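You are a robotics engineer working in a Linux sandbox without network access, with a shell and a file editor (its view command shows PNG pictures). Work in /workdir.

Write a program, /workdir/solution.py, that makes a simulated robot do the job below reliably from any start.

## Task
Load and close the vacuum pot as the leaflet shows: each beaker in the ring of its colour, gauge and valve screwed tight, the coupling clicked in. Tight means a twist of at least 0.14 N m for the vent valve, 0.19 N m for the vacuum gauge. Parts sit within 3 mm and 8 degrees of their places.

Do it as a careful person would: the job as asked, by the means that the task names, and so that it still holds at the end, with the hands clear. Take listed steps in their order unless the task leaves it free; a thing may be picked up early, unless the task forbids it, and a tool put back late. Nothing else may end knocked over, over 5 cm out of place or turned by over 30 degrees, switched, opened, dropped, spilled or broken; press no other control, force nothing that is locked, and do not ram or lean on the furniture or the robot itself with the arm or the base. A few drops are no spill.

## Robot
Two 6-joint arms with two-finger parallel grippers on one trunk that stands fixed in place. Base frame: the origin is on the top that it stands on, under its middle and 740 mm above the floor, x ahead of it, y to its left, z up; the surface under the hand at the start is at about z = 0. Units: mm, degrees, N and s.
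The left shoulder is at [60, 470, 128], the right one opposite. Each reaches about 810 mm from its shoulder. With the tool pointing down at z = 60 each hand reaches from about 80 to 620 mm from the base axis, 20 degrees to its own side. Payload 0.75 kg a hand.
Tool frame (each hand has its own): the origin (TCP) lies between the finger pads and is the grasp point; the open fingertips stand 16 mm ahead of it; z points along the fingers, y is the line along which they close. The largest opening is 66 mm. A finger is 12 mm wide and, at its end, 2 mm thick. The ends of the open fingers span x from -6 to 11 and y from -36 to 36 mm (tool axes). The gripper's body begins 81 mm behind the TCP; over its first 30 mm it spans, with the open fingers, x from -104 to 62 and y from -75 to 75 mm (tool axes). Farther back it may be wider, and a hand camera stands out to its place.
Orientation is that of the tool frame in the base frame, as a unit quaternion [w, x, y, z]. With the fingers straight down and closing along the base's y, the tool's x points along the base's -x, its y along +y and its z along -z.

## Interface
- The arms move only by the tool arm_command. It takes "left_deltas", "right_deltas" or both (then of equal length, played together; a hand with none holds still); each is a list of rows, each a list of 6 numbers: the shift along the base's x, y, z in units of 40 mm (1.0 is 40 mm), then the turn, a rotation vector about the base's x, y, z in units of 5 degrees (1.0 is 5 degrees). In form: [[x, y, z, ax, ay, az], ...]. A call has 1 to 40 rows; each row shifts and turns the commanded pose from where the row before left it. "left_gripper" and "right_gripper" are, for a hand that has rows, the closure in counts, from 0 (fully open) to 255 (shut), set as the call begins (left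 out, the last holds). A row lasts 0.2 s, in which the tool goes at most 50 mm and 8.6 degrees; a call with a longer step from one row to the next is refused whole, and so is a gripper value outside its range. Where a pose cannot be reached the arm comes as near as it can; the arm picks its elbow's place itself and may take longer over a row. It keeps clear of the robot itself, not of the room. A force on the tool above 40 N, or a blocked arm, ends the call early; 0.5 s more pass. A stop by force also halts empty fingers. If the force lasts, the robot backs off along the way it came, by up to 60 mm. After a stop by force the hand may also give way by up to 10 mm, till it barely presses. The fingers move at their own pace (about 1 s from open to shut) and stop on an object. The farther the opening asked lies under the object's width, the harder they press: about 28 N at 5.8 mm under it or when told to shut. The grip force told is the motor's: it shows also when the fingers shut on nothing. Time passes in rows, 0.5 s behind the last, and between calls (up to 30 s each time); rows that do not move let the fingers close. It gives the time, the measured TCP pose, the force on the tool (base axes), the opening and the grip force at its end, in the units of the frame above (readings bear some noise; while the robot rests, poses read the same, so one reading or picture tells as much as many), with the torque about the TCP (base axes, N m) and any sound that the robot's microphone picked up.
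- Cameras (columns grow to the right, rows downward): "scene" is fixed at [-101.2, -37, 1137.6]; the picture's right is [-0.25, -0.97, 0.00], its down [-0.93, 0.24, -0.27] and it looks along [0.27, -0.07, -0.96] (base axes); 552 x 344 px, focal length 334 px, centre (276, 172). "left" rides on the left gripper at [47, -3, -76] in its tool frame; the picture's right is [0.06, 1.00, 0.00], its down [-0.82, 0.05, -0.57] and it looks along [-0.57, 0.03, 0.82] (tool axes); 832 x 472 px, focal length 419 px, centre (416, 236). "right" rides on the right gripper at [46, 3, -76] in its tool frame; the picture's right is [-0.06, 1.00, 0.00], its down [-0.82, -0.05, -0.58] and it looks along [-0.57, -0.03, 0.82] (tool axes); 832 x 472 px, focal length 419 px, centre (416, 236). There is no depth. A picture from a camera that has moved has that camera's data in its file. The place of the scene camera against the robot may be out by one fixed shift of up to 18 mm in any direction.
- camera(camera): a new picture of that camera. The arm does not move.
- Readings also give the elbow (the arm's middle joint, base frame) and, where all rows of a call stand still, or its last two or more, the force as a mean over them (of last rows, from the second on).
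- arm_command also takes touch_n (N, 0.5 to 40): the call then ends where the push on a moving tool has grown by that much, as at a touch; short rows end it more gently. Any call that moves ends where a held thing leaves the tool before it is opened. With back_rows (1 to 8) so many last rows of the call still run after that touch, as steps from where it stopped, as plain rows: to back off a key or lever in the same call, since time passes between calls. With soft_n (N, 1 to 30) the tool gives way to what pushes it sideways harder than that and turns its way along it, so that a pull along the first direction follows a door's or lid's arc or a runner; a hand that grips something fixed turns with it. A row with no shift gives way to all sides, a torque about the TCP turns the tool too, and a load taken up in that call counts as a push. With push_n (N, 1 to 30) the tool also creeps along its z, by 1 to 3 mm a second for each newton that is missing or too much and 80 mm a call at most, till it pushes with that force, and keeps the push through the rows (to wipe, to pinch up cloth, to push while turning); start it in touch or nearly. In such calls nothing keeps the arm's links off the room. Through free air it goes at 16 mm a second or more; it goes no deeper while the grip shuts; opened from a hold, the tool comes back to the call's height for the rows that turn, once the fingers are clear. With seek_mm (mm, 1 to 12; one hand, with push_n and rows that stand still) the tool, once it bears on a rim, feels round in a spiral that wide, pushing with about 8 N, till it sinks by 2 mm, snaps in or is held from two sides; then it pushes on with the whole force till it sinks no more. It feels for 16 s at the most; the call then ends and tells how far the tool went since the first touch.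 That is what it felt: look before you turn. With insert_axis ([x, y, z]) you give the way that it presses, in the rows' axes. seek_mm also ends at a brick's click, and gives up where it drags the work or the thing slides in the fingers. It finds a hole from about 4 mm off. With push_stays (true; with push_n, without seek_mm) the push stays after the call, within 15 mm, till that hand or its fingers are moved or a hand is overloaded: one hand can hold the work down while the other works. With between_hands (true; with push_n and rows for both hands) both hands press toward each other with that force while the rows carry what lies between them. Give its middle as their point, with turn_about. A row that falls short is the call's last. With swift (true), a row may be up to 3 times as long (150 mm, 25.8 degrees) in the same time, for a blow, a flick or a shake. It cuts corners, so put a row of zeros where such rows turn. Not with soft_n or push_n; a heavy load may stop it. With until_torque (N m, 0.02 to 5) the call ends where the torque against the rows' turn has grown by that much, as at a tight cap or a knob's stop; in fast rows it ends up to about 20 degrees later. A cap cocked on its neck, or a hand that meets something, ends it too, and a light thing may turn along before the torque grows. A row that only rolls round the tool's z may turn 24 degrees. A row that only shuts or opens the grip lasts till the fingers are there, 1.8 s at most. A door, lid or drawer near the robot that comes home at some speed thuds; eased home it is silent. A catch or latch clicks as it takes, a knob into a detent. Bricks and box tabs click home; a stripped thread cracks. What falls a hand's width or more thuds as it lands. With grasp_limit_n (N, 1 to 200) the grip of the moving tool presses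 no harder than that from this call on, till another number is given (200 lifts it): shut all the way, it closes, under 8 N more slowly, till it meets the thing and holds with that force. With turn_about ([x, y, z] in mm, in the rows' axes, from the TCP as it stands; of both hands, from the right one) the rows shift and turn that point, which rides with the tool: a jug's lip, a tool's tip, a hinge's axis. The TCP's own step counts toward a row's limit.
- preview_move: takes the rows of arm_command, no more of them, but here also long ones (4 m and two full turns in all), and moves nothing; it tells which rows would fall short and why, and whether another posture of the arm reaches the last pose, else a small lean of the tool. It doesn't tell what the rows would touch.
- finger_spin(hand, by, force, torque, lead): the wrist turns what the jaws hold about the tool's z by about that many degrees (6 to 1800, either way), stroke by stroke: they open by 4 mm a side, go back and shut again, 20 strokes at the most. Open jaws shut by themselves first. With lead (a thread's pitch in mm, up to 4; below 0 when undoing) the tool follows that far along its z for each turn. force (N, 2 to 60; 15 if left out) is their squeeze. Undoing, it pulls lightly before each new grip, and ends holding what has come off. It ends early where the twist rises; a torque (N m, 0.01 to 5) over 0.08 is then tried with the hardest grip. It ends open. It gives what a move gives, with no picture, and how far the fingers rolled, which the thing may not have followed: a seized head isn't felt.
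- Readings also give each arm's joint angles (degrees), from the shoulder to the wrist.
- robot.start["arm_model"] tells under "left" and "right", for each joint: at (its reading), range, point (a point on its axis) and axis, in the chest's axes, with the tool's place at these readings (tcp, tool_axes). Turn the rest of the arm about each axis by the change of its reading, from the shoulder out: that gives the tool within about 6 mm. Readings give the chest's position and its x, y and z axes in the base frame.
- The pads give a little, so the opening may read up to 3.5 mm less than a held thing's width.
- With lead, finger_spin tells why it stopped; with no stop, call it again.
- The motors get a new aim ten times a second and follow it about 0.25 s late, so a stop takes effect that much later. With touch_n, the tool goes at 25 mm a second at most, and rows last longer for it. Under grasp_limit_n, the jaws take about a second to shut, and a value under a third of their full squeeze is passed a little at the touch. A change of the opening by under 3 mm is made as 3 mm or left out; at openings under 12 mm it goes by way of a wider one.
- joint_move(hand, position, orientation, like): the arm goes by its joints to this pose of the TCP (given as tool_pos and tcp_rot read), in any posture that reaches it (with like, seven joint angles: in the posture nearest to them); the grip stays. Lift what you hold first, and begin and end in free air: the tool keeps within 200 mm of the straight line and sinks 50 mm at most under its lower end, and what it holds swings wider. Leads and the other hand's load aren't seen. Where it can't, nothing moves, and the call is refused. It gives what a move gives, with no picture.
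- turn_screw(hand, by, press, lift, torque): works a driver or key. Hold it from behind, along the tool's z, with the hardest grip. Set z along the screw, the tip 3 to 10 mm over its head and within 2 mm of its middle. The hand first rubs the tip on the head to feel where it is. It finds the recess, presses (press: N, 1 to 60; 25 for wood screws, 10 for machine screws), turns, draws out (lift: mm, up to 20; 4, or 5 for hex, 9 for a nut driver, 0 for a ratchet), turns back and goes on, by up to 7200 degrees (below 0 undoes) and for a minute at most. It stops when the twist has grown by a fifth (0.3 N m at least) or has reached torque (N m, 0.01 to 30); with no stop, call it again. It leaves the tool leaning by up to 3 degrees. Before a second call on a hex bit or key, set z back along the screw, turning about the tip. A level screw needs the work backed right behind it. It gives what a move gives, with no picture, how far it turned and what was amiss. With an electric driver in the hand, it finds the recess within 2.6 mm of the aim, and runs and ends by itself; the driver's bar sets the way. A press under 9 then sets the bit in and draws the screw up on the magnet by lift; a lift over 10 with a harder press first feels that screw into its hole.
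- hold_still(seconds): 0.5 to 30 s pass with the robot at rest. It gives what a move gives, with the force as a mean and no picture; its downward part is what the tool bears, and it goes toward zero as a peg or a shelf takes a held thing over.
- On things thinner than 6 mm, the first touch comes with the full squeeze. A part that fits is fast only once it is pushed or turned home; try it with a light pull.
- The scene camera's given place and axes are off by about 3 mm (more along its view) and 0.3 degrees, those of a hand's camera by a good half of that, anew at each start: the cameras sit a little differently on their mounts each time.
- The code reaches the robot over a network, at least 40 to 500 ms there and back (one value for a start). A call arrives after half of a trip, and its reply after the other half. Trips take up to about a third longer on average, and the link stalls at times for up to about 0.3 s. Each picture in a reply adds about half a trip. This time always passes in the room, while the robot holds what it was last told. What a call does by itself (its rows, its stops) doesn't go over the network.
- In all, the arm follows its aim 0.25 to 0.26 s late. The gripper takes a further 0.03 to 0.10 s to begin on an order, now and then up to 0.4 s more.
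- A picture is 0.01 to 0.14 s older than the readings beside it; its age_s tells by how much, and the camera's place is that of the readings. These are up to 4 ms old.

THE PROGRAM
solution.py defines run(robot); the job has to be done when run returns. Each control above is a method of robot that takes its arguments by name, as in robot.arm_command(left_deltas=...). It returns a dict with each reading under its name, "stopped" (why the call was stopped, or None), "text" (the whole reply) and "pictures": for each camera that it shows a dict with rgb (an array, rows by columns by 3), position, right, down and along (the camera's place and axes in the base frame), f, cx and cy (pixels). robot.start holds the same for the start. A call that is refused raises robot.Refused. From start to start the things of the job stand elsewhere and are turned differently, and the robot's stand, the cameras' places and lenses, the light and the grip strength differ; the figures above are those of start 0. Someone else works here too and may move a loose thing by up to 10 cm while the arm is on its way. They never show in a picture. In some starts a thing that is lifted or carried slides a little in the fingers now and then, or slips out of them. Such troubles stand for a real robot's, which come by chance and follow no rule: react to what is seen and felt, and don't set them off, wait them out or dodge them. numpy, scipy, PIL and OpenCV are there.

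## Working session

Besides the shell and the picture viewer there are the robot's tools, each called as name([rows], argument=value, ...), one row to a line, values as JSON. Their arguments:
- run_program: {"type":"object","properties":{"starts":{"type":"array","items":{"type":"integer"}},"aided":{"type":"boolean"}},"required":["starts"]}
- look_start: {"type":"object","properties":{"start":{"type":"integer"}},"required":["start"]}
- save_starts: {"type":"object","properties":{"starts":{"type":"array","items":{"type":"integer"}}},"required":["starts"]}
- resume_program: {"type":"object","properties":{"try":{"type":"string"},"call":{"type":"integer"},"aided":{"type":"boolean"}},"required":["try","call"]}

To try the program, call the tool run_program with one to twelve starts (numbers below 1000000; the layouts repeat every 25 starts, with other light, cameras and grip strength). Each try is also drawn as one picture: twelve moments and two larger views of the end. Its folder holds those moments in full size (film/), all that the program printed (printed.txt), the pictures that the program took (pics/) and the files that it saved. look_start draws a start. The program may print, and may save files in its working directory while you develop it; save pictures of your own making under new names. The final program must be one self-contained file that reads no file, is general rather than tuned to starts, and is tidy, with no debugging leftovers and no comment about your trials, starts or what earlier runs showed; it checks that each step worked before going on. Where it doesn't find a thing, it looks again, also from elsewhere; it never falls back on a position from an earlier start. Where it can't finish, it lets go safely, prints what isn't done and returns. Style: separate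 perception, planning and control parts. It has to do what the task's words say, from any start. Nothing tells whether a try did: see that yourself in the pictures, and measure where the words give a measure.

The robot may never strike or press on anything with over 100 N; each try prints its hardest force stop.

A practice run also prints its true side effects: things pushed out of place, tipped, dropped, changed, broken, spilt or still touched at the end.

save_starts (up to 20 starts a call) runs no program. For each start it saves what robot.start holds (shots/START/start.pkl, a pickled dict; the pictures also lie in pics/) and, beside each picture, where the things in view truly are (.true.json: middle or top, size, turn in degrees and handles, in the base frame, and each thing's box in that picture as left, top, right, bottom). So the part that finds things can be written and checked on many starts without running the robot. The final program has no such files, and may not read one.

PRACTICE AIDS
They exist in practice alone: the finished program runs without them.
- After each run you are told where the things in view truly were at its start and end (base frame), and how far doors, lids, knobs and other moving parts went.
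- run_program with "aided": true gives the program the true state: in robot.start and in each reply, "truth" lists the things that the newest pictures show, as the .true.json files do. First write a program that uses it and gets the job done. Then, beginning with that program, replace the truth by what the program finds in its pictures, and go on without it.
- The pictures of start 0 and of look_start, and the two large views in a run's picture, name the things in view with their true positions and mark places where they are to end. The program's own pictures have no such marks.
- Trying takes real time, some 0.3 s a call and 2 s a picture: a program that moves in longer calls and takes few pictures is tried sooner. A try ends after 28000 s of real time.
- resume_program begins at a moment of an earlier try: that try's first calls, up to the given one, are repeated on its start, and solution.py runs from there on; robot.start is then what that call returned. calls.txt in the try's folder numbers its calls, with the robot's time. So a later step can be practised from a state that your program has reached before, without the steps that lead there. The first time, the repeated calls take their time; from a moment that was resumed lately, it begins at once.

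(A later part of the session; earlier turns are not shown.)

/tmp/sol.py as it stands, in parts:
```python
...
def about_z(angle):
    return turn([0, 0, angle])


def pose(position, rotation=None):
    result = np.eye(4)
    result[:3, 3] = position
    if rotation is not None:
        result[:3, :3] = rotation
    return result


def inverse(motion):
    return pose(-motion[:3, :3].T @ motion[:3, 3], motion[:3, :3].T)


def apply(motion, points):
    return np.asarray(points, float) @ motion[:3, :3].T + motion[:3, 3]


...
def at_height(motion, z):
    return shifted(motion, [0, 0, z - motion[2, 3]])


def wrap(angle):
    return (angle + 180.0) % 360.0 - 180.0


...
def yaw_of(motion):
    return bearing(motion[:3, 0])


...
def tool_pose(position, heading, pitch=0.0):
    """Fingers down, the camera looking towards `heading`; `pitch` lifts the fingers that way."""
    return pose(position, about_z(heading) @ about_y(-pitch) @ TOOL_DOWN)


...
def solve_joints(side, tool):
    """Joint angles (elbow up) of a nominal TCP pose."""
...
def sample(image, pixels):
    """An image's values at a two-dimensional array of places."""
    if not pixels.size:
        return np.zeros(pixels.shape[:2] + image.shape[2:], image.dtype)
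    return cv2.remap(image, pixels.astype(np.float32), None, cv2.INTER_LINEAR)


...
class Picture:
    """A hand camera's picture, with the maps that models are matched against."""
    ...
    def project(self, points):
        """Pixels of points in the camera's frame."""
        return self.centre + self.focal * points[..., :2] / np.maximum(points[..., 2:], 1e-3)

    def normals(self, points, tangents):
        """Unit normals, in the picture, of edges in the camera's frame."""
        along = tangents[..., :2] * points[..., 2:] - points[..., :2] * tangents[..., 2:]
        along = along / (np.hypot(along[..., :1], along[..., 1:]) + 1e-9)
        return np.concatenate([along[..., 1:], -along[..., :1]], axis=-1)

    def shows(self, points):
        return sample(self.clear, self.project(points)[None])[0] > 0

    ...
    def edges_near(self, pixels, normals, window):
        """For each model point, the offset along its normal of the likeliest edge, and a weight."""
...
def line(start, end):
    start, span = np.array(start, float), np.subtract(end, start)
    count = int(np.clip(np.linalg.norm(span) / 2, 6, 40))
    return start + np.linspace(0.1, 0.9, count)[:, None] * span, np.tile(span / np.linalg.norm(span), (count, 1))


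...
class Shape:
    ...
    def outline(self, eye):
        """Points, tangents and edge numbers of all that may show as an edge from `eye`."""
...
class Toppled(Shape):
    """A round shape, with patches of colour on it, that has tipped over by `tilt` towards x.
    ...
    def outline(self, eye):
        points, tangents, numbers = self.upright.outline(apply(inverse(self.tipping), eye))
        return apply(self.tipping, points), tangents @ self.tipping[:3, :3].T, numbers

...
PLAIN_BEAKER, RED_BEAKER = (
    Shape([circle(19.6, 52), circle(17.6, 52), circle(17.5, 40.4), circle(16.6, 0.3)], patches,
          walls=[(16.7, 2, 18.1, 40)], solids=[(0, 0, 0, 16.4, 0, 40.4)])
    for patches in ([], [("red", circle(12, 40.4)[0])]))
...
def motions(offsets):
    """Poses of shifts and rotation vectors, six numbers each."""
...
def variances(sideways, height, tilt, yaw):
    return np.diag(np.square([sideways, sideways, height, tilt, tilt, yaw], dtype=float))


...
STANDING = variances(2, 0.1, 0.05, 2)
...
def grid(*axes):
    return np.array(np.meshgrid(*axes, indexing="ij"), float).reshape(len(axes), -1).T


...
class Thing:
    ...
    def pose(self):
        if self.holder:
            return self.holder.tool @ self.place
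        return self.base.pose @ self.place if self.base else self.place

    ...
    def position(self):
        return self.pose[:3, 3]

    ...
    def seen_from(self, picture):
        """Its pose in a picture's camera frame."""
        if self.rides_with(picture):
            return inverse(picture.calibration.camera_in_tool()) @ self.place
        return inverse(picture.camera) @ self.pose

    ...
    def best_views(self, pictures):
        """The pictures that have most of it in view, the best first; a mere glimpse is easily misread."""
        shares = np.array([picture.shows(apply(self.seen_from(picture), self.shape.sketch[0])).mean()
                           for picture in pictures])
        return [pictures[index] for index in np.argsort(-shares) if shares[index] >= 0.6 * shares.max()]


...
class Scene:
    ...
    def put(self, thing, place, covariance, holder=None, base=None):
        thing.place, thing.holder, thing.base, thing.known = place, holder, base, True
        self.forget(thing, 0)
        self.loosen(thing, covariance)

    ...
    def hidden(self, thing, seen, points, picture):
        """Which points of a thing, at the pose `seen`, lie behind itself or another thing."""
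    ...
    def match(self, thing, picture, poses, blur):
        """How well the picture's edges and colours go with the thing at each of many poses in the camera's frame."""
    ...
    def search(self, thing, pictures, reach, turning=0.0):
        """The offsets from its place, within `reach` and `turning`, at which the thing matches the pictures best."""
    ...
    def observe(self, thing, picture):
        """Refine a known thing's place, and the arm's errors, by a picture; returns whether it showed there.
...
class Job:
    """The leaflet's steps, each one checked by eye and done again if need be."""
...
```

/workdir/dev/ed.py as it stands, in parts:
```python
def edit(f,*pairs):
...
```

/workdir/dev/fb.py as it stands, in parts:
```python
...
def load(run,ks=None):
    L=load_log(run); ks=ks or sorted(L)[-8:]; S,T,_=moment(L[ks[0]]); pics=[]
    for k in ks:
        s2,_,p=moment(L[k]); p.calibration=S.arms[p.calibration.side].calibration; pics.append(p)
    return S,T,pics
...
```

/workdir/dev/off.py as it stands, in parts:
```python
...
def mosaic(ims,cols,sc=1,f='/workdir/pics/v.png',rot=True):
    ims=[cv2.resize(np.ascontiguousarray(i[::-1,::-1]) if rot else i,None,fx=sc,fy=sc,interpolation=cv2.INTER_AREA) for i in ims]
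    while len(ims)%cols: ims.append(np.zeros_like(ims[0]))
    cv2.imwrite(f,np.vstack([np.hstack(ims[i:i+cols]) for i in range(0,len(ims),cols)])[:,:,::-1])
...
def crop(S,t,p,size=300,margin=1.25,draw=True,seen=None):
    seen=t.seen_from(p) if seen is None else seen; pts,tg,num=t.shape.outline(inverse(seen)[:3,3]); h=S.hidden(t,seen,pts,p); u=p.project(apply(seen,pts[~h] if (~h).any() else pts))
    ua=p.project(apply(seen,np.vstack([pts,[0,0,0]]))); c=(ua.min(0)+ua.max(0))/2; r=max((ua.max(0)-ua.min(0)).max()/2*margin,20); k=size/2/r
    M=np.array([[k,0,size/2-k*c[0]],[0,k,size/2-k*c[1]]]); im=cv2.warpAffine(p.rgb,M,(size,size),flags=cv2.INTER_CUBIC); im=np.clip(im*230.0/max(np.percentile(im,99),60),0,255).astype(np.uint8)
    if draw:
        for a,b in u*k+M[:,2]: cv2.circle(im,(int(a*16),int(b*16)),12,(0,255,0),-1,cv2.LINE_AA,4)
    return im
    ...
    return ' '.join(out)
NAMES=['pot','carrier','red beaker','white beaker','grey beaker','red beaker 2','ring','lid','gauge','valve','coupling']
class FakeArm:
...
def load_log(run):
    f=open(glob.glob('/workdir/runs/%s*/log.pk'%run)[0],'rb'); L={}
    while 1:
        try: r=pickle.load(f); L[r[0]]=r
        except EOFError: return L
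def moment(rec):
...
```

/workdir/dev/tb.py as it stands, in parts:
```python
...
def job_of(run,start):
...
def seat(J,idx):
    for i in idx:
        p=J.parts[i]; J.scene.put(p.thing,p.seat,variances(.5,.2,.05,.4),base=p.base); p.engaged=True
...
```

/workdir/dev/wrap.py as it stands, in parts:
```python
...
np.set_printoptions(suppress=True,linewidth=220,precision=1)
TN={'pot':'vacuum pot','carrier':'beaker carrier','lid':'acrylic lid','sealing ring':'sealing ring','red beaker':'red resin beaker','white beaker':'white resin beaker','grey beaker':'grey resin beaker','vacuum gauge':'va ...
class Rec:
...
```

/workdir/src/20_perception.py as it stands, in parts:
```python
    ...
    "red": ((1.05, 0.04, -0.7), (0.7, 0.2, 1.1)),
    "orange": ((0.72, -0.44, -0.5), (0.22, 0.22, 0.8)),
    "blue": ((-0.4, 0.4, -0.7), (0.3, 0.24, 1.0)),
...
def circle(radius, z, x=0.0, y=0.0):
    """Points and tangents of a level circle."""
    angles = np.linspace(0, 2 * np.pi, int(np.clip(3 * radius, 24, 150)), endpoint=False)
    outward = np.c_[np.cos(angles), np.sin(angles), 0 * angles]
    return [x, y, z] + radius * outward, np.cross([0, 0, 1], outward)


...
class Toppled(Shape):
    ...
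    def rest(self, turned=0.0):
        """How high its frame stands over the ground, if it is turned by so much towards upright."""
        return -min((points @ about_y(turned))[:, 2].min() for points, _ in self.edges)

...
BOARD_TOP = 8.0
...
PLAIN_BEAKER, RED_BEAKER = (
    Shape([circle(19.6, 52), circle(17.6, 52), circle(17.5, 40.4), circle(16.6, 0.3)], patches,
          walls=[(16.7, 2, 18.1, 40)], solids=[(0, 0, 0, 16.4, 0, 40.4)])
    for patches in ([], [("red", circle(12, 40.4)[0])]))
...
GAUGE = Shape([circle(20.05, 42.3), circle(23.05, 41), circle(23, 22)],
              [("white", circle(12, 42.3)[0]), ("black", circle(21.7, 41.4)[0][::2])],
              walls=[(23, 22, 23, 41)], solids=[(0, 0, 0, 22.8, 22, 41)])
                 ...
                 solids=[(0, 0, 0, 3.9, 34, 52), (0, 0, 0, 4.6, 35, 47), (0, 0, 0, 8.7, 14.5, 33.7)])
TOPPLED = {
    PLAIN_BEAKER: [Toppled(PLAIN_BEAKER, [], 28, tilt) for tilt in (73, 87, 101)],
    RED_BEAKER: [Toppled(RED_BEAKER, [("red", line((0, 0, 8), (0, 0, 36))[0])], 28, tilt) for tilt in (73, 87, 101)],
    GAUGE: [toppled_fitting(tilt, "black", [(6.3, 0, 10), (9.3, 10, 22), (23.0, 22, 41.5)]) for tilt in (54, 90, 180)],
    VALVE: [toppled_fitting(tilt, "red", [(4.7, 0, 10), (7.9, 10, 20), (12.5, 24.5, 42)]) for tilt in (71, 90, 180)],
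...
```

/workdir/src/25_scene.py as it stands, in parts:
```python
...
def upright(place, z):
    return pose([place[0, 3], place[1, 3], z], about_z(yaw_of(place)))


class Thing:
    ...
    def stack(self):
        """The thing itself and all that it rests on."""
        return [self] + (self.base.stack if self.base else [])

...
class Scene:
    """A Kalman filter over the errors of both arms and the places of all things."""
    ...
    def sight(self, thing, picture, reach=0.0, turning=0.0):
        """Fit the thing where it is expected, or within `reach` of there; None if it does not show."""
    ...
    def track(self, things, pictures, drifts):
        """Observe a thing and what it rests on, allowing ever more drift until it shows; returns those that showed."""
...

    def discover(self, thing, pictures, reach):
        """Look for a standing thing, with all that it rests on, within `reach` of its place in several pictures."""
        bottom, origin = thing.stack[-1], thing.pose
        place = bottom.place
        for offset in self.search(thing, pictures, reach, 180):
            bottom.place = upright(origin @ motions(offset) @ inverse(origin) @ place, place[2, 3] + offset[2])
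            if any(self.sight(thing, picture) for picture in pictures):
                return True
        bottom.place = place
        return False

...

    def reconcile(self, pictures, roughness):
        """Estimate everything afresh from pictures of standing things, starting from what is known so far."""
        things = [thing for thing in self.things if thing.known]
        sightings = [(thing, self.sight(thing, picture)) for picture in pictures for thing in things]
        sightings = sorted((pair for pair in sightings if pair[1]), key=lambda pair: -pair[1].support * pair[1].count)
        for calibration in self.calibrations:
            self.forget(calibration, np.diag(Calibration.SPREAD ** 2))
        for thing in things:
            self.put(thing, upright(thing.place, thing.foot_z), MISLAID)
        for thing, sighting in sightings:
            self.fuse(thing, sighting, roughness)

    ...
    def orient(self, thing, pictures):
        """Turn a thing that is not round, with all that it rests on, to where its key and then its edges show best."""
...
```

```bash
cd /workdir; cat > dev/tb4.py <<'E'
exec(open('/workdir/dev/off.py').read())
import re
def dataset(run):
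    L=load_log(run); tr=open(glob.glob('/workdir/runs/%s*/trace.txt'%run)[0]).read(); n0=int(re.search(r'(\d+) \d+ TOUR',tr).group(1))
    ns=[n for n in L if n>n0]; S,T,_=moment(L[ns[0]]); pics=[]; truth={}
    for n in ns:
        _,side,sh,t,st=L[n]; sh=dict(sh); sh['rgb']=cv2.imdecode(sh['rgb'],1); pics.append(Picture(sh,S.arms[side].calibration,66))
        for x in t:
            if 'resin' in x['name']: truth[(x['name'],round(x['centre'][0]/8),round(x['centre'][1]/8))]=x
            if 'ring' in x['name']: off=T['ring'].position[:2]-x['centre'][:2]
    return S,T,pics,list(truth.values()),off
if __name__=='__main__':
    ims=[]
    for run in ('070_start151','070_start152','070_start153','070_start154'):
        S,T,pics,truth,off=dataset(run); print(run,len(pics),off)
        for x in truth:
            t=T['white beaker']; t.shape=t.postures[2]; t.place=pose(np.r_[x['centre'][:2]+off,x['centre'][2]]); v=t.best_views(pics[:8])
            print(x['name'],x['centre'],x['tilt'],x['yaw'],len(v),[sum(p.shows(apply(t.seen_from(p),t.shape.sketch[0])).mean()>.7 for p in q) for q in (pics[:8],pics[8:])])
            if x['tilt']>30: ims+=[crop(S,t,p,170,draw=False) for p in (v*2)[:2]]
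    mosaic(ims,8)
E
export OMP_NUM_THREADS=1 OPENBLAS_NUM_THREADS=1; python dev/tb4.py
```

```text
070_start151 16 [ 2.42 -1.52]
red resin beaker [353.0, -253.0, 17.0] 88 2.0 1 [np.int64(0), np.int64(0)]
red resin beaker [212.0, -289.0, 25.0] 88 159.0 2 [np.int64(1), np.int64(2)]
grey resin beaker [339.0, -335.0, 17.0] 88 72.0 1 [np.int64(0), np.int64(0)]
white resin beaker [150.0, -305.0, 34.0] 0 -99.0 5 [np.int64(5), np.int64(5)]
070_start152 16 [-2.41 -0.82]
red resin beaker [124.0, -182.0, 25.0] 88 34.0 3 [np.int64(3), np.int64(2)]
red resin beaker [197.0, -268.0, 25.0] 88 71.0 3 [np.int64(2), np.int64(3)]
grey resin beaker [374.0, -266.0, 17.0] 88 -105.0 1 [np.int64(0), np.int64(1)]
white resin beaker [353.0, -389.0, 17.0] 88 -166.0 2 [np.int64(0), np.int64(1)]
070_start153 16 [ 5.44 -0.97]
red resin beaker [207.0, -278.0, 34.0] 0 -87.0 2 [np.int64(1), np.int64(1)]
red resin beaker [157.0, -267.0, 25.0] 88 -25.0 4 [np.int64(4), np.int64(4)]
grey resin beaker [100.0, -167.0, 25.0] 88 57.0 2 [np.int64(2), np.int64(2)]
white resin beaker [329.0, -293.0, 17.0] 88 -88.0 1 [np.int64(0), np.int64(1)]
070_start154 16 [ 0.62 -1.97]
red resin beaker [420.0, -325.0, 17.0] 88 1.0 1 [np.int64(0), np.int64(0)]
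red resin beaker [351.0, -392.0, 17.0] 88 -86.0 2 [np.int64(0), np.int64(1)]
grey resin beaker [108.0, -172.0, 25.0] 88 -108.0 2 [np.int64(2), np.int64(2)]
white resin beaker [201.0, -282.0, 25.0] 88 95.0 3 [np.int64(2), np.int64(4)]
```

View /workdir/pics/v.png

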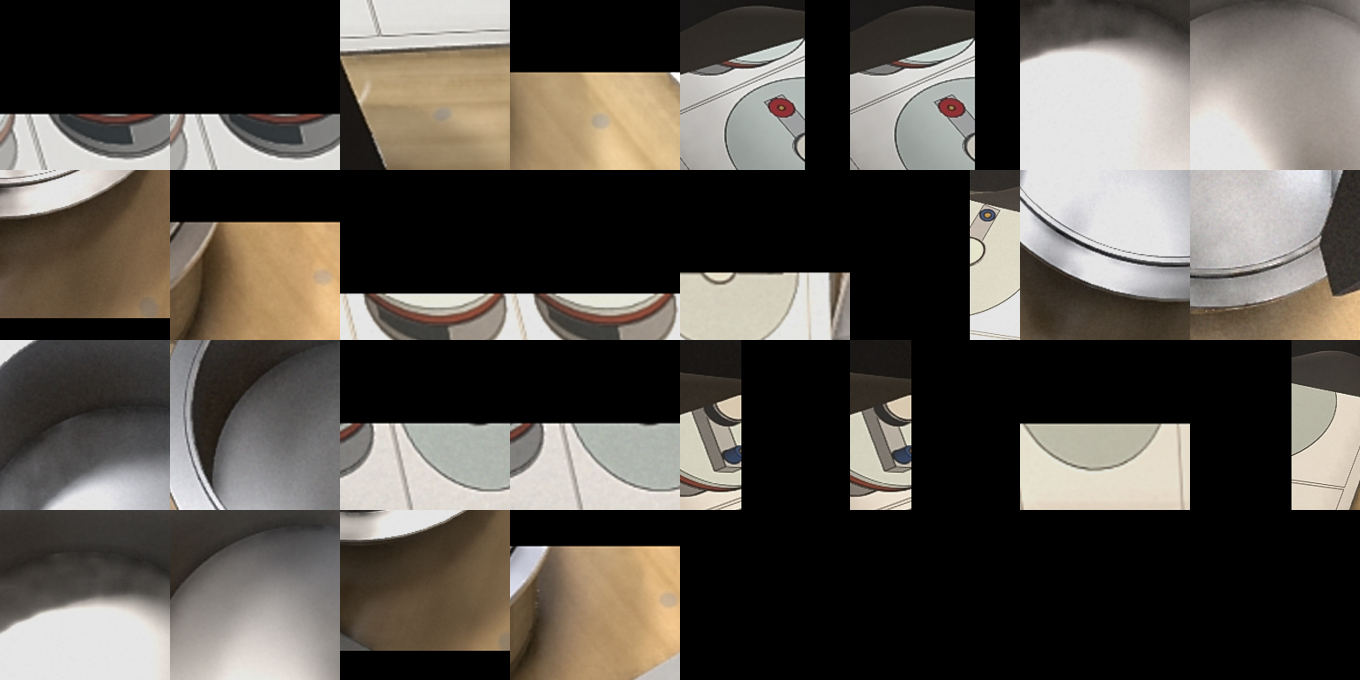

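```bash
cd /workdir; sed -i "s/    return S,T,pics,list(truth.values()),off/    for t in T.values(): t.base=None\n    return S,T,pics,list(truth.values()),off/; s/\[sum(p.shows/[int(sum(p.shows/; s/>.7 for p in q) for q/>.7 for p in q)) for q/" dev/tb4.py; export OMP_NUM_THREADS=1 OPENBLAS_NUM_THREADS=1; python dev/tb4.py
```

```text
070_start151 16 [ 2.42 -1.52]
red resin beaker [353.0, -253.0, 17.0] 88 2.0 2 [2, 2]
red resin beaker [212.0, -289.0, 25.0] 88 159.0 6 [6, 6]
grey resin beaker [339.0, -335.0, 17.0] 88 72.0 2 [2, 2]
white resin beaker [150.0, -305.0, 34.0] 0 -99.0 6 [6, 6]
070_start152 16 [-2.41 -0.82]
red resin beaker [124.0, -182.0, 25.0] 88 34.0 7 [7, 6]
red resin beaker [197.0, -268.0, 25.0] 88 71.0 6 [6, 6]
grey resin beaker [374.0, -266.0, 17.0] 88 -105.0 2 [2, 2]
white resin beaker [353.0, -389.0, 17.0] 88 -166.0 2 [2, 3]
070_start153 16 [ 5.44 -0.97]
red resin beaker [207.0, -278.0, 34.0] 0 -87.0 6 [6, 6]
red resin beaker [157.0, -267.0, 25.0] 88 -25.0 6 [6, 6]
grey resin beaker [100.0, -167.0, 25.0] 88 57.0 7 [6, 4]
white resin beaker [329.0, -293.0, 17.0] 88 -88.0 2 [2, 2]
070_start154 16 [ 0.62 -1.97]
red resin beaker [420.0, -325.0, 17.0] 88 1.0 1 [1, 1]
red resin beaker [351.0, -392.0, 17.0] 88 -86.0 2 [2, 3]
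grey resin beaker [108.0, -172.0, 25.0] 88 -108.0 7 [7, 6]
white resin beaker [201.0, -282.0, 25.0] 88 95.0 6 [6, 6]
```

View /workdir/pics/v.png

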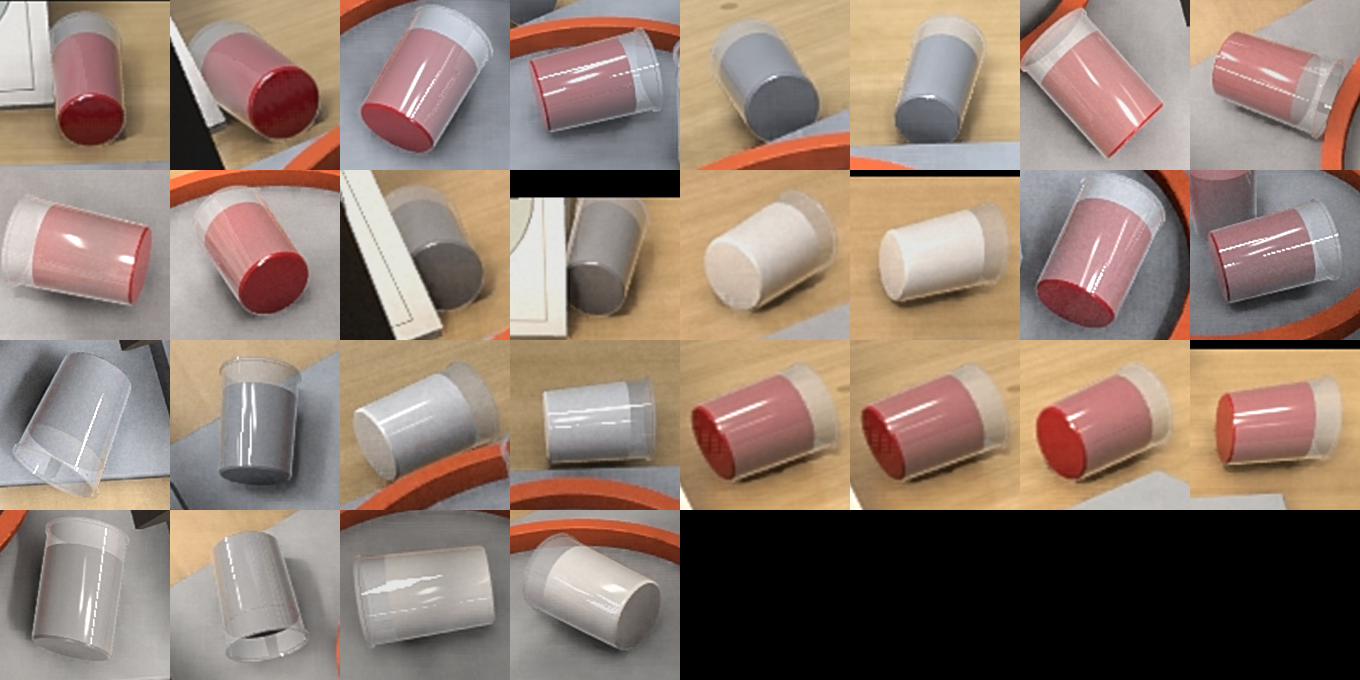

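```bash
cd /workdir; cat > dev/tb5.py <<'E'
exec(open('/workdir/dev/tb4.py').read().split("if __name__")[0])
RUNS=('070_start151','070_start152','070_start153','070_start154')
def scene_of(run):
    S,T,pics,truth,off=dataset(run); names={'red':['red beaker','red beaker 2'],'white':['white beaker'],'grey':['grey beaker']}; out=[]
    c='/tmp/tb5_%s.pkl'%run; cache=pickle.load(open(c,'rb')) if os.path.exists(c) else {}
    for x in truth:
        n=names[x['name'].split()[0]].pop(0); t=T[n]; p0=np.r_[x['centre'][:2]+off,x['centre'][2]]
        if x['tilt']<30: S.put(t,pose(p0-[0,0,26]),STANDING); continue
        t.shape=t.postures[2]
        if n not in cache:
            sh=t.shape; t.shape=Toppled(PLAIN_BEAKER,[],28,87.5); S.put(t,pose(p0),variances(2,1,1,2)); v=t.best_views(pics)
            o=grid(np.arange(-6,7,2),np.arange(-6,7,2),0,0,0,np.arange(0,360,4)); sc=sum(S.match(t,p,t.seen_from(p)@motions(o),1.5) for p in v)
            S.put(t,pose(p0)@motions(o[sc.argmax()]),variances(1,1,1,2)); [S.observe(t,p) for p in v]; cache[n]=t.place; t.shape=sh
        S.put(t,cache[n],variances(1,1,1,1)); out.append(t)
    pickle.dump(cache,open(c,'wb')); return S,T,pics,out
if __name__=='__main__':
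    ims=[]; A={}
    for run in RUNS:
        S,T,pics,ts=scene_of(run)
        for t in ts:
            v=t.best_views(pics[:8]); ims.append(crop(S,t,v[0],250))
            body=apply(t.shape.tipping,line((0,0,8),(0,0,36))[0])
            tones=np.array([[np.median(sample(p.tones[c],p.project(apply(t.seen_from(p),body))[None])) for c in range(3)] for p in v])
            print(run[-3:],t.name,t.position,'%.0f'%yaw_of(t.pose),tones.min(0),tones.max(0))
            for p in v:
                se=t.seen_from(p); pts,tg,num=t.shape.outline(inverse(se)[:3,3]); ok=~S.hidden(t,se,pts,p)&p.shows(apply(se,pts))
                pl=apply(se,pts); mis,q=p.edges_near(p.project(pl),p.normals(pl,tg@se[:3,:3].T),2.0)
                up=apply(inverse(t.shape.tipping),pts); eye=apply(inverse(t.shape.tipping),inverse(se)[:3,3]); front=((eye-up)[:,:2]*up[:,:2]).sum(1)>0
                for k in range(6):
                    for f in (0,1):
                        m=ok&(num==k)&((front==f)|(k>3))
                        A.setdefault((t.name[:3],k,f),[]).extend(zip(q[m]>0,mis[m]*pl[m,2]/p.focal))
    for k in sorted(A):
        a=np.array(A[k]); g=a[a[:,0]>0,1]; print(k,len(a),'%.2f'%a[:,0].mean(),'%.2f~%.2f'%(np.median(g),g.std()))
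    mosaic(ims,5)
E
export OMP_NUM_THREADS=1 OPENBLAS_NUM_THREADS=1; time python dev/tb5.py
```

```text
151 red beaker [ 348.24 -254.76   16.54] -177 [ 0.4   0.05 -0.8 ] [ 0.93  0.09 -0.15]
151 red beaker 2 [ 215.75 -292.37   25.58] -114 [ 0.13  0.03 -0.26] [0.34 0.05 0.2 ]
151 grey beaker [ 335.92 -334.51   15.94] 160 [-0.03  0.05 -0.49] [-0.02  0.06 -0.11]
152 red beaker [ 124.89 -182.69   25.94] -54 [ 0.25 -0.02 -0.13] [ 0.41 -0.02  0.  ]
152 red beaker 2 [ 198.19 -268.88   25.57] -17 [ 0.23 -0.03 -0.26] [ 0.39 -0.02 -0.08]
152 grey beaker [ 365.59 -266.82   17.  ] 168 [ 0.04 -0.04 -0.51] [ 0.08 -0.02 -0.1 ]
152 white beaker [ 351.45 -393.29   17.83] -78 [ 0.04 -0.04  0.25] [ 0.04 -0.03  0.3 ]
153 red beaker 2 [ 162.08 -269.68   25.73] -114 [ 0.17  0.02 -0.28] [0.36 0.04 0.11]
153 grey beaker [ 107.27 -166.33   25.28] 57 [-0.02  0.03 -0.37] [0.   0.04 0.  ]
153 white beaker [ 334.67 -296.17   17.57] -89 [-0.    0.01  0.24] [0.   0.02 0.32]
154 red beaker [ 422.62 -322.97   17.  ] 172 [ 0.39 -0.02 -0.11] [ 0.39 -0.02 -0.11]
154 red beaker 2 [ 352.12 -396.26   16.96] -86 [ 0.37 -0.03 -0.18] [ 0.4  -0.02 -0.14]
154 grey beaker [ 106.72 -176.02   25.47] -108 [ 0.02 -0.02 -0.34] [ 0.03 -0.01  0.18]
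154 white beaker [ 202.86 -283.54   25.32] 8 [ 0.03 -0.05  0.12] [ 0.04 -0.03  0.39]
('gre', 0, 0) 446 0.64 0.23~0.68
('gre', 0, 1) 426 0.85 0.22~0.64
('gre', 1, 0) 404 0.63 -0.03~0.64
('gre', 1, 1) 386 0.78 -0.06~0.75
('gre', 2, 0) 309 0.77 0.32~0.81
('gre', 2, 1) 396 0.55 -0.14~0.57
('gre', 3, 0) 138 0.76 -0.05~0.57
('gre', 3, 1) 321 0.84 0.11~0.69
('gre', 4, 0) 289 0.94 -0.03~0.61
('gre', 4, 1) 289 0.94 -0.03~0.61
('gre', 5, 0) 304 0.98 0.33~0.63
('gre', 5, 1) 304 0.98 0.33~0.63
('red', 0, 0) 707 0.70 -0.01~0.63
('red', 0, 1) 789 0.75 0.21~0.55
('red', 1, 0) 626 0.68 -0.10~0.75
('red', 1, 1) 717 0.73 0.27~0.74
('red', 2, 0) 474 0.72 0.37~0.58
('red', 2, 1) 723 0.82 -0.15~0.51
('red', 3, 0) 386 0.86 -0.38~0.68
('red', 3, 1) 637 0.88 0.23~0.70
('red', 4, 0) 548 0.97 -0.11~0.54
('red', 4, 1) 548 0.97 -0.11~0.54
('red', 5, 0) 543 0.93 0.03~0.51
('red', 5, 1) 543 0.93 0.03~0.51
('whi', 0, 0) 217 0.65 0.10~0.66
('whi', 0, 1) 277 0.83 0.02~0.59
('whi', 1, 0) 193 0.65 0.04~0.77
('whi', 1, 1) 250 0.85 0.47~0.75
('whi', 2, 0) 109 0.61 0.62~0.55
('whi', 2, 1) 250 0.71 0.09~0.40
('whi', 3, 0) 186 0.88 -0.28~0.60
('whi', 3, 1) 236 0.85 -0.36~0.50
('whi', 4, 0) 172 1.00 -0.00~0.26
('whi', 4, 1) 172 1.00 -0.00~0.26
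('whi', 5, 0) 190 1.00 0.03~0.22
('whi', 5, 1) 190 1.00 0.03~0.22
real	0m9.052s
user	0m8.611s
sys	0m0.463s
```

View /workdir/pics/v.png

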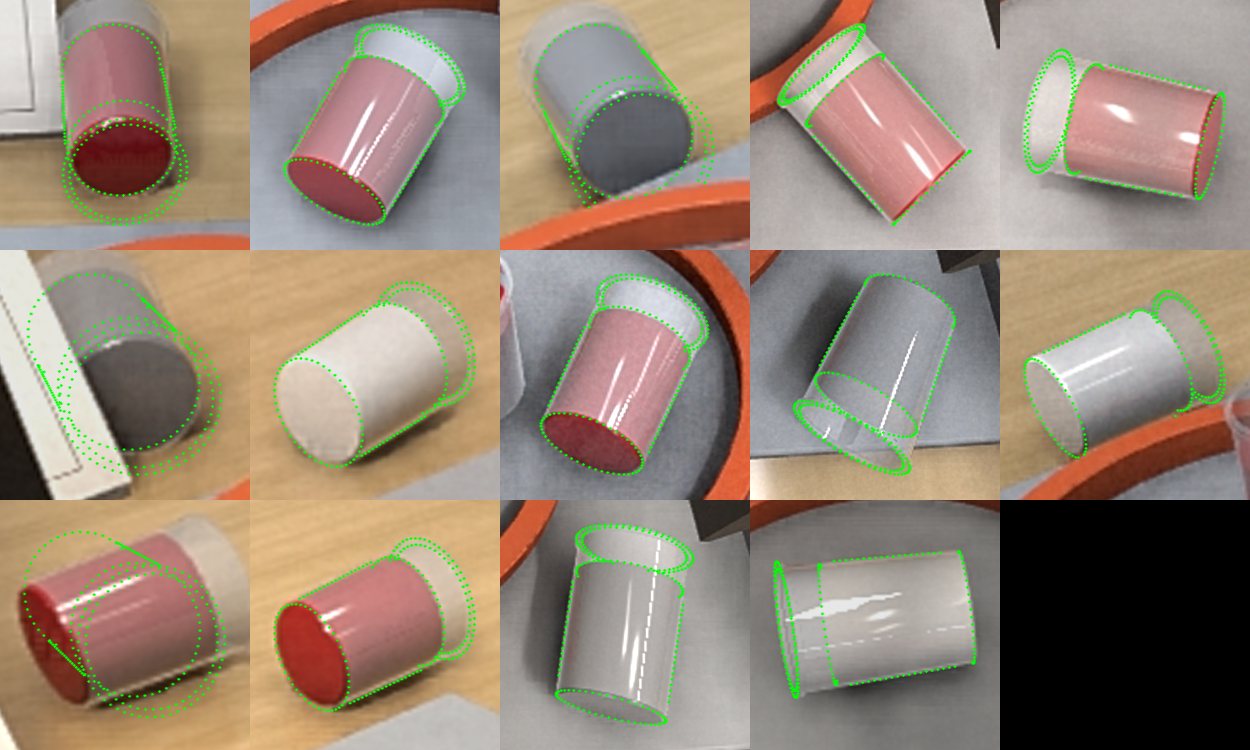

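```bash
cd /workdir; python - <<'E'
exec(open('/workdir/dev/ed.py').read())
edit('src/20_perception.py',
'''    "orange":''','''    "pink": ((0.32, 0.02, -0.15), (0.2, 0.12, 0.6)),
    "orange":''',
('    PLAIN_BEAKER: [Toppled(','    GAUGE: [toppled'),
'''    PLAIN_BEAKER: [Toppled(PLAIN_BEAKER, [], 20.2, tilt) for tilt in BEAKER_TILTS],
    RED_BEAKER: [Toppled(RED_BEAKER, [("pink", circle(8, 20.2)[0][::3])], 20.2, tilt) for tilt in BEAKER_TILTS],
''',
'TOPPLED = {\n','BEAKER_TILTS = (63, 74, 87, 102)\nTOPPLED = {\n')
edit('src/25_scene.py',
('    def discover(self','    def reconcile('),
'''    def candidates(self, thing, pictures, reach):
        """The likeliest places of what a standing thing rests on, if it is within `reach` of its own place."""
        place, origin = thing.stack[-1].place, thing.pose
        return [upright(origin @ motions(offset) @ inverse(origin) @ place, place[2, 3] + offset[2])
                for offset in self.search(thing, pictures, reach, 180)]

    def discover(self, thing, pictures, reach):
        """Look for a standing thing, with all that it rests on, within `reach` of its place in several pictures."""
        bottom = thing.stack[-1]
        place = bottom.place
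        for bottom.place in self.candidates(thing, pictures, reach):
            if any(self.sight(thing, picture) for picture in pictures):
                return True
        bottom.place = place
        return False

    def recognise(self, thing, landmarks, pictures, around, reach):
        """Find a thing within `reach` of a pose, at that height or on the ground, in any posture.

        The first of the landmarks on it tells where it is, and the last how it is turned.
        """
        guesses = [(thing.shape, around[2, 3]), (thing.postures[0], thing.foot_z)]
        guesses += [(shape, BOARD_TOP / 2 + shape.rest()) for shape in thing.postures[1:]]
        landmark, rise = landmarks[0], BOARD_TOP / 2 if thing.foot_z else 0.4
        best = 0.0, thing.shape, around
        for thing.shape, height in guesses:
            self.put(thing, at_height(around, height), variances(2, rise, 2.5 if thing.toppled else 0.05, 2))
            places = [place for place in self.candidates(landmark, pictures, reach) if place[2, 3] > -BOARD_TOP]
            for thing.place in places + [place @ pose([0, 0, 0], about_z(180)) for place in places if thing.toppled]:
                sightings = (self.sight(landmark, picture) for picture in pictures)
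                merit = sum(sighting.merit for sighting in sightings if sighting)
                if merit > max(best[0], 0.3 * landmark.shape.size):
                    best = merit, thing.shape, thing.place
        merit, thing.shape, place = best
        self.put(thing, place, variances(1.5, rise / 4, 2.5 if thing.toppled else 0.05, 2))
        views = landmark.best_views(pictures)
        if merit and landmarks[-1] is not landmark:
            self.discover(landmarks[-1], views, 2)
        if merit and landmarks[-1].shape.key:
            self.orient(landmarks[-1], views)
        thing.known = merit > 0
        return thing.known

''')
E
cat > dev/tb6.py <<'E'
exec(open('/workdir/dev/tb5.py').read().split("\nif __name__")[0])
exec(open('/workdir/dev/tb.py').read().split('\n',1)[1].split("if __name__")[0])
V=int(os.environ.get('V',0))
LOG=[]
oc=Scene.candidates
def cands(S,th,p,reach):
    r=oc(S,th,p,reach); keep=th.place
    if V:
      for pl in r:
        for f in (0,180)[:1+th.toppled]:
            th.place=pl@pose([0,0,0],about_z(f)); si=[S.sight(th,q) for q in p]; m=sum(x.merit for x in si if x)/th.shape.size
            if m>.1: print('     ',getattr(th.shape,'tilt',0),th.position.round(),'%.0f'%yaw_of(th.pose),'merit %.2f'%m,' '.join('%.2f'%x.support if x else '-' for x in si))
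    th.place=keep; return r
Scene.candidates=cands
def trial(tag,S,t,pics,true,last):
    t0=time.time(); t.known=False; t.shape=t.postures[0]
    ok=S.recognise(t,[t],pics,pose(last),130) and bool(S.track([t],t.best_views(pics),Job.STANDING_DRIFTS))
    si=[S.sight(t,q) for q in pics]
    print(tag,t.name,true[:3,3].round(),'OK' if ok else 'NONE',getattr(t.shape,'tilt',0),(t.position-true[:3,3]).round(),'%.0f'%wrap(yaw_of(t.pose)-yaw_of(true)),'merit %.2f'%(sum(x.merit for x in si if x)/t.shape.size),'%.0fs'%(time.time()-t0),flush=True)
FL={('151','red beaker'),('151','grey beaker'),('152','grey beaker'),('154','red beaker')}
for a in sys.argv[1:]:
    if a in('214','223'):
        r,seated,idx,nums,last,true={'214':('067',[0,1],2,(260,264,268,271,275,278,281,284),(150,-150,100),pose([119.6,-153,25],about_z(109))),'223':('068',[0,1,2,3],4,(572,576,580,583,586,590,593,596),(236,-311,40),pose([181.7,-337.8,32.4],about_z(246)))}[a]
        J=job_of(r,int(a)); seat(J,seated); trial(a,J.scene,J.parts[idx].thing,[J.pic(n) for n in nums],true@pose([-7.8,0,0]),last); continue
    S,T,pics,ts=scene_of('070_start'+a); rng=np.random.default_rng(int(a))
    for t in ts: t.place=t.place@(pose([0,0,0],about_z(180)) if (a,t.name) in FL else np.eye(4))@pose([-7.8,0,0])
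    for t in ts:
        true=t.place; C=S.covariance.copy(); trial(a,S,t,pics[:8],true,np.r_[true[:2,3]+rng.uniform(-60,60,2),90]); t.shape=t.postures[3]; t.place=true; t.known=True; S.covariance=C
E
sed -i 's/t.shape=t.postures\[2\]/t.shape=t.postures[3]/' dev/tb5.py
export OMP_NUM_THREADS=1 OPENBLAS_NUM_THREADS=1; (python dev/tb6.py 214 151 152 > /tmp/o1 2>&1 &  python dev/tb6.py 223 153 154 > /tmp/o2 2>&1; wait); cat /tmp/o1 /tmp/o2
```

```text
Still running in the background as job /tmp/bash_jobs.1000/58d55ea2463f (pid 11567).
```

```bash
cd /workdir; cat /tmp/o1 /tmp/o2; python - <<'E'
exec(open('/workdir/dev/off.py').read())
for spot in ((210,-250),(215,-280),(215,-300),(240,-290),(250,-250),(180,-280)):
    for h in (180,165,150):
        print(spot,h,[solve_joints('right',tool_pose([*spot,z],h,p)).round()[2:] for z,p in ((27,-30),(127,-30),(40,57))])
E
```

```text
214 white beaker [ 122. -160.   25.] OK 87 [-0. -0. -0.] -1 merit 1.23 64s
151 red beaker [ 340. -255.   17.] OK 87 [-124.  -31.    9.] -117 merit 1.13 101s
151 red beaker 2 [ 219. -285.   26.] OK 87 [-5. -5. -1.] -0 merit 1.28 121s
151 grey beaker [ 329. -332.   15.] OK 87 [-115.   42.   10.] -94 merit 1.09 49s
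152 red beaker [ 120. -176.   26.] OK 87 [-1. -1.  0.] -0 merit 1.51 144s
152 red beaker 2 [ 191. -267.   26.] OK 87 [-71.  89.   0.] -37 merit 1.38 120s
152 grey beaker [ 358. -265.   17.] OK 102 [ 4. 45. 12.] -79 merit 0.22 27s
152 white beaker [ 350. -386.   18.] NONE 87 [ -3. -12.   2.] 11 merit 0.56 24s
223 red beaker [ 185. -331.   32.] OK 63 [-1. -0. -2.] 0 merit 0.78 117s
153 red beaker 2 [ 165. -263.   26.] OK 87 [-0. -0. -0.] 0 merit 1.18 119s
153 grey beaker [ 103. -173.   25.] OK 87 [-1. -0. -0.] 0 merit 1.23 57s
153 white beaker [ 335. -288.   18.] NONE 0 [-14.  54.  72.] 89 merit 0.00 28s
154 red beaker [ 415. -322.   17.] OK 102 [-73. -60.   6.] -68 merit 0.59 74s
154 red beaker 2 [ 352. -388.   17.] OK 87 [ 0. -0.  0.] 1 merit 0.78 102s
154 grey beaker [ 109. -169.   26.] OK 87 [  87. -116.   -0.] 116 merit 0.92 57s
154 white beaker [ 195. -285.   25.] OK 87 [ 1.  2. -0.] 4 merit 0.74 32s
(210, -250) 180 [array([145., -46.,  42., -67.]), array([135., -34.,  62., -87.]), array([ 112.,   29.,   93., -158.])]
(210, -250) 165 [array([140., -41.,  50., -58.]), array([131., -32.,  69., -74.]), array([ 119.,   36.,   87., -154.])]
(210, -250) 150 [array([135., -35.,  57., -50.]), array([126., -30.,  75., -62.]), array([ 126.,   44.,   81., -151.])]
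(215, -280) 180 [array([151., -48.,  40., -68.]), array([140., -33.,  61., -91.]), array([ 115.,   25.,   93., -161.])]
(215, -280) 165 [array([146., -42.,  48., -59.]), array([136., -33.,  68., -77.]), array([ 121.,   33.,   88., -157.])]
(215, -280) 150 [array([140., -37.,  54., -50.]), array([131., -30.,  74., -65.]), array([ 128.,   40.,   82., -154.])]
(215, -300) 180 [array([154., -48.,  40., -70.]), array([143., -33.,  61., -93.]), array([ 117.,   23.,   93., -163.])]
(215, -300) 165 [array([149., -43.,  47., -59.]), array([139., -33.,  68., -78.]), array([ 123.,   30.,   88., -159.])]
(215, -300) 150 [array([144., -37.,  53., -51.]), array([135., -31.,  74., -66.]), array([ 129.,   37.,   83., -156.])]
(240, -290) 180 [array([151., -50.,  37., -74.]), array([140., -33.,  57., -98.]), array([ 111.,   23.,   96., -162.])]
(240, -290) 165 [array([146., -45.,  45., -63.]), array([136., -33.,  64., -82.]), array([ 116.,   30.,   91., -157.])]
(240, -290) 150 [array([141., -39.,  52., -54.]), array([131., -32.,  71., -70.]), array([ 123.,   38.,   85., -154.])]
(250, -250) 180 [array([143., -49.,  38., -74.]), array([133., -34.,  57., -95.]), array([ 103.,   26.,   98., -158.])]
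(250, -250) 165 [array([138., -43.,  47., -64.]), array([129., -33.,  64., -81.]), array([ 110.,   34.,   92., -153.])]
(250, -250) 150 [array([132., -38.,  54., -55.]), array([124., -31.,  72., -69.]), array([ 118.,   42.,   85., -150.])]
(180, -280) 180 [array([152., -45.,  45., -62.]), array([141., -33.,  66., -82.]), array([ 122.,   28.,   90., -160.])]
(180, -280) 165 [array([147., -39.,  51., -53.]), array([137., -31.,  72., -69.]), array([ 128.,   35.,   84., -157.])]
(180, -280) 150 [array([142., -33.,  57., -45.]), array([132., -28.,  78., -58.]), array([ 135.,   42.,   79., -155.])]
```

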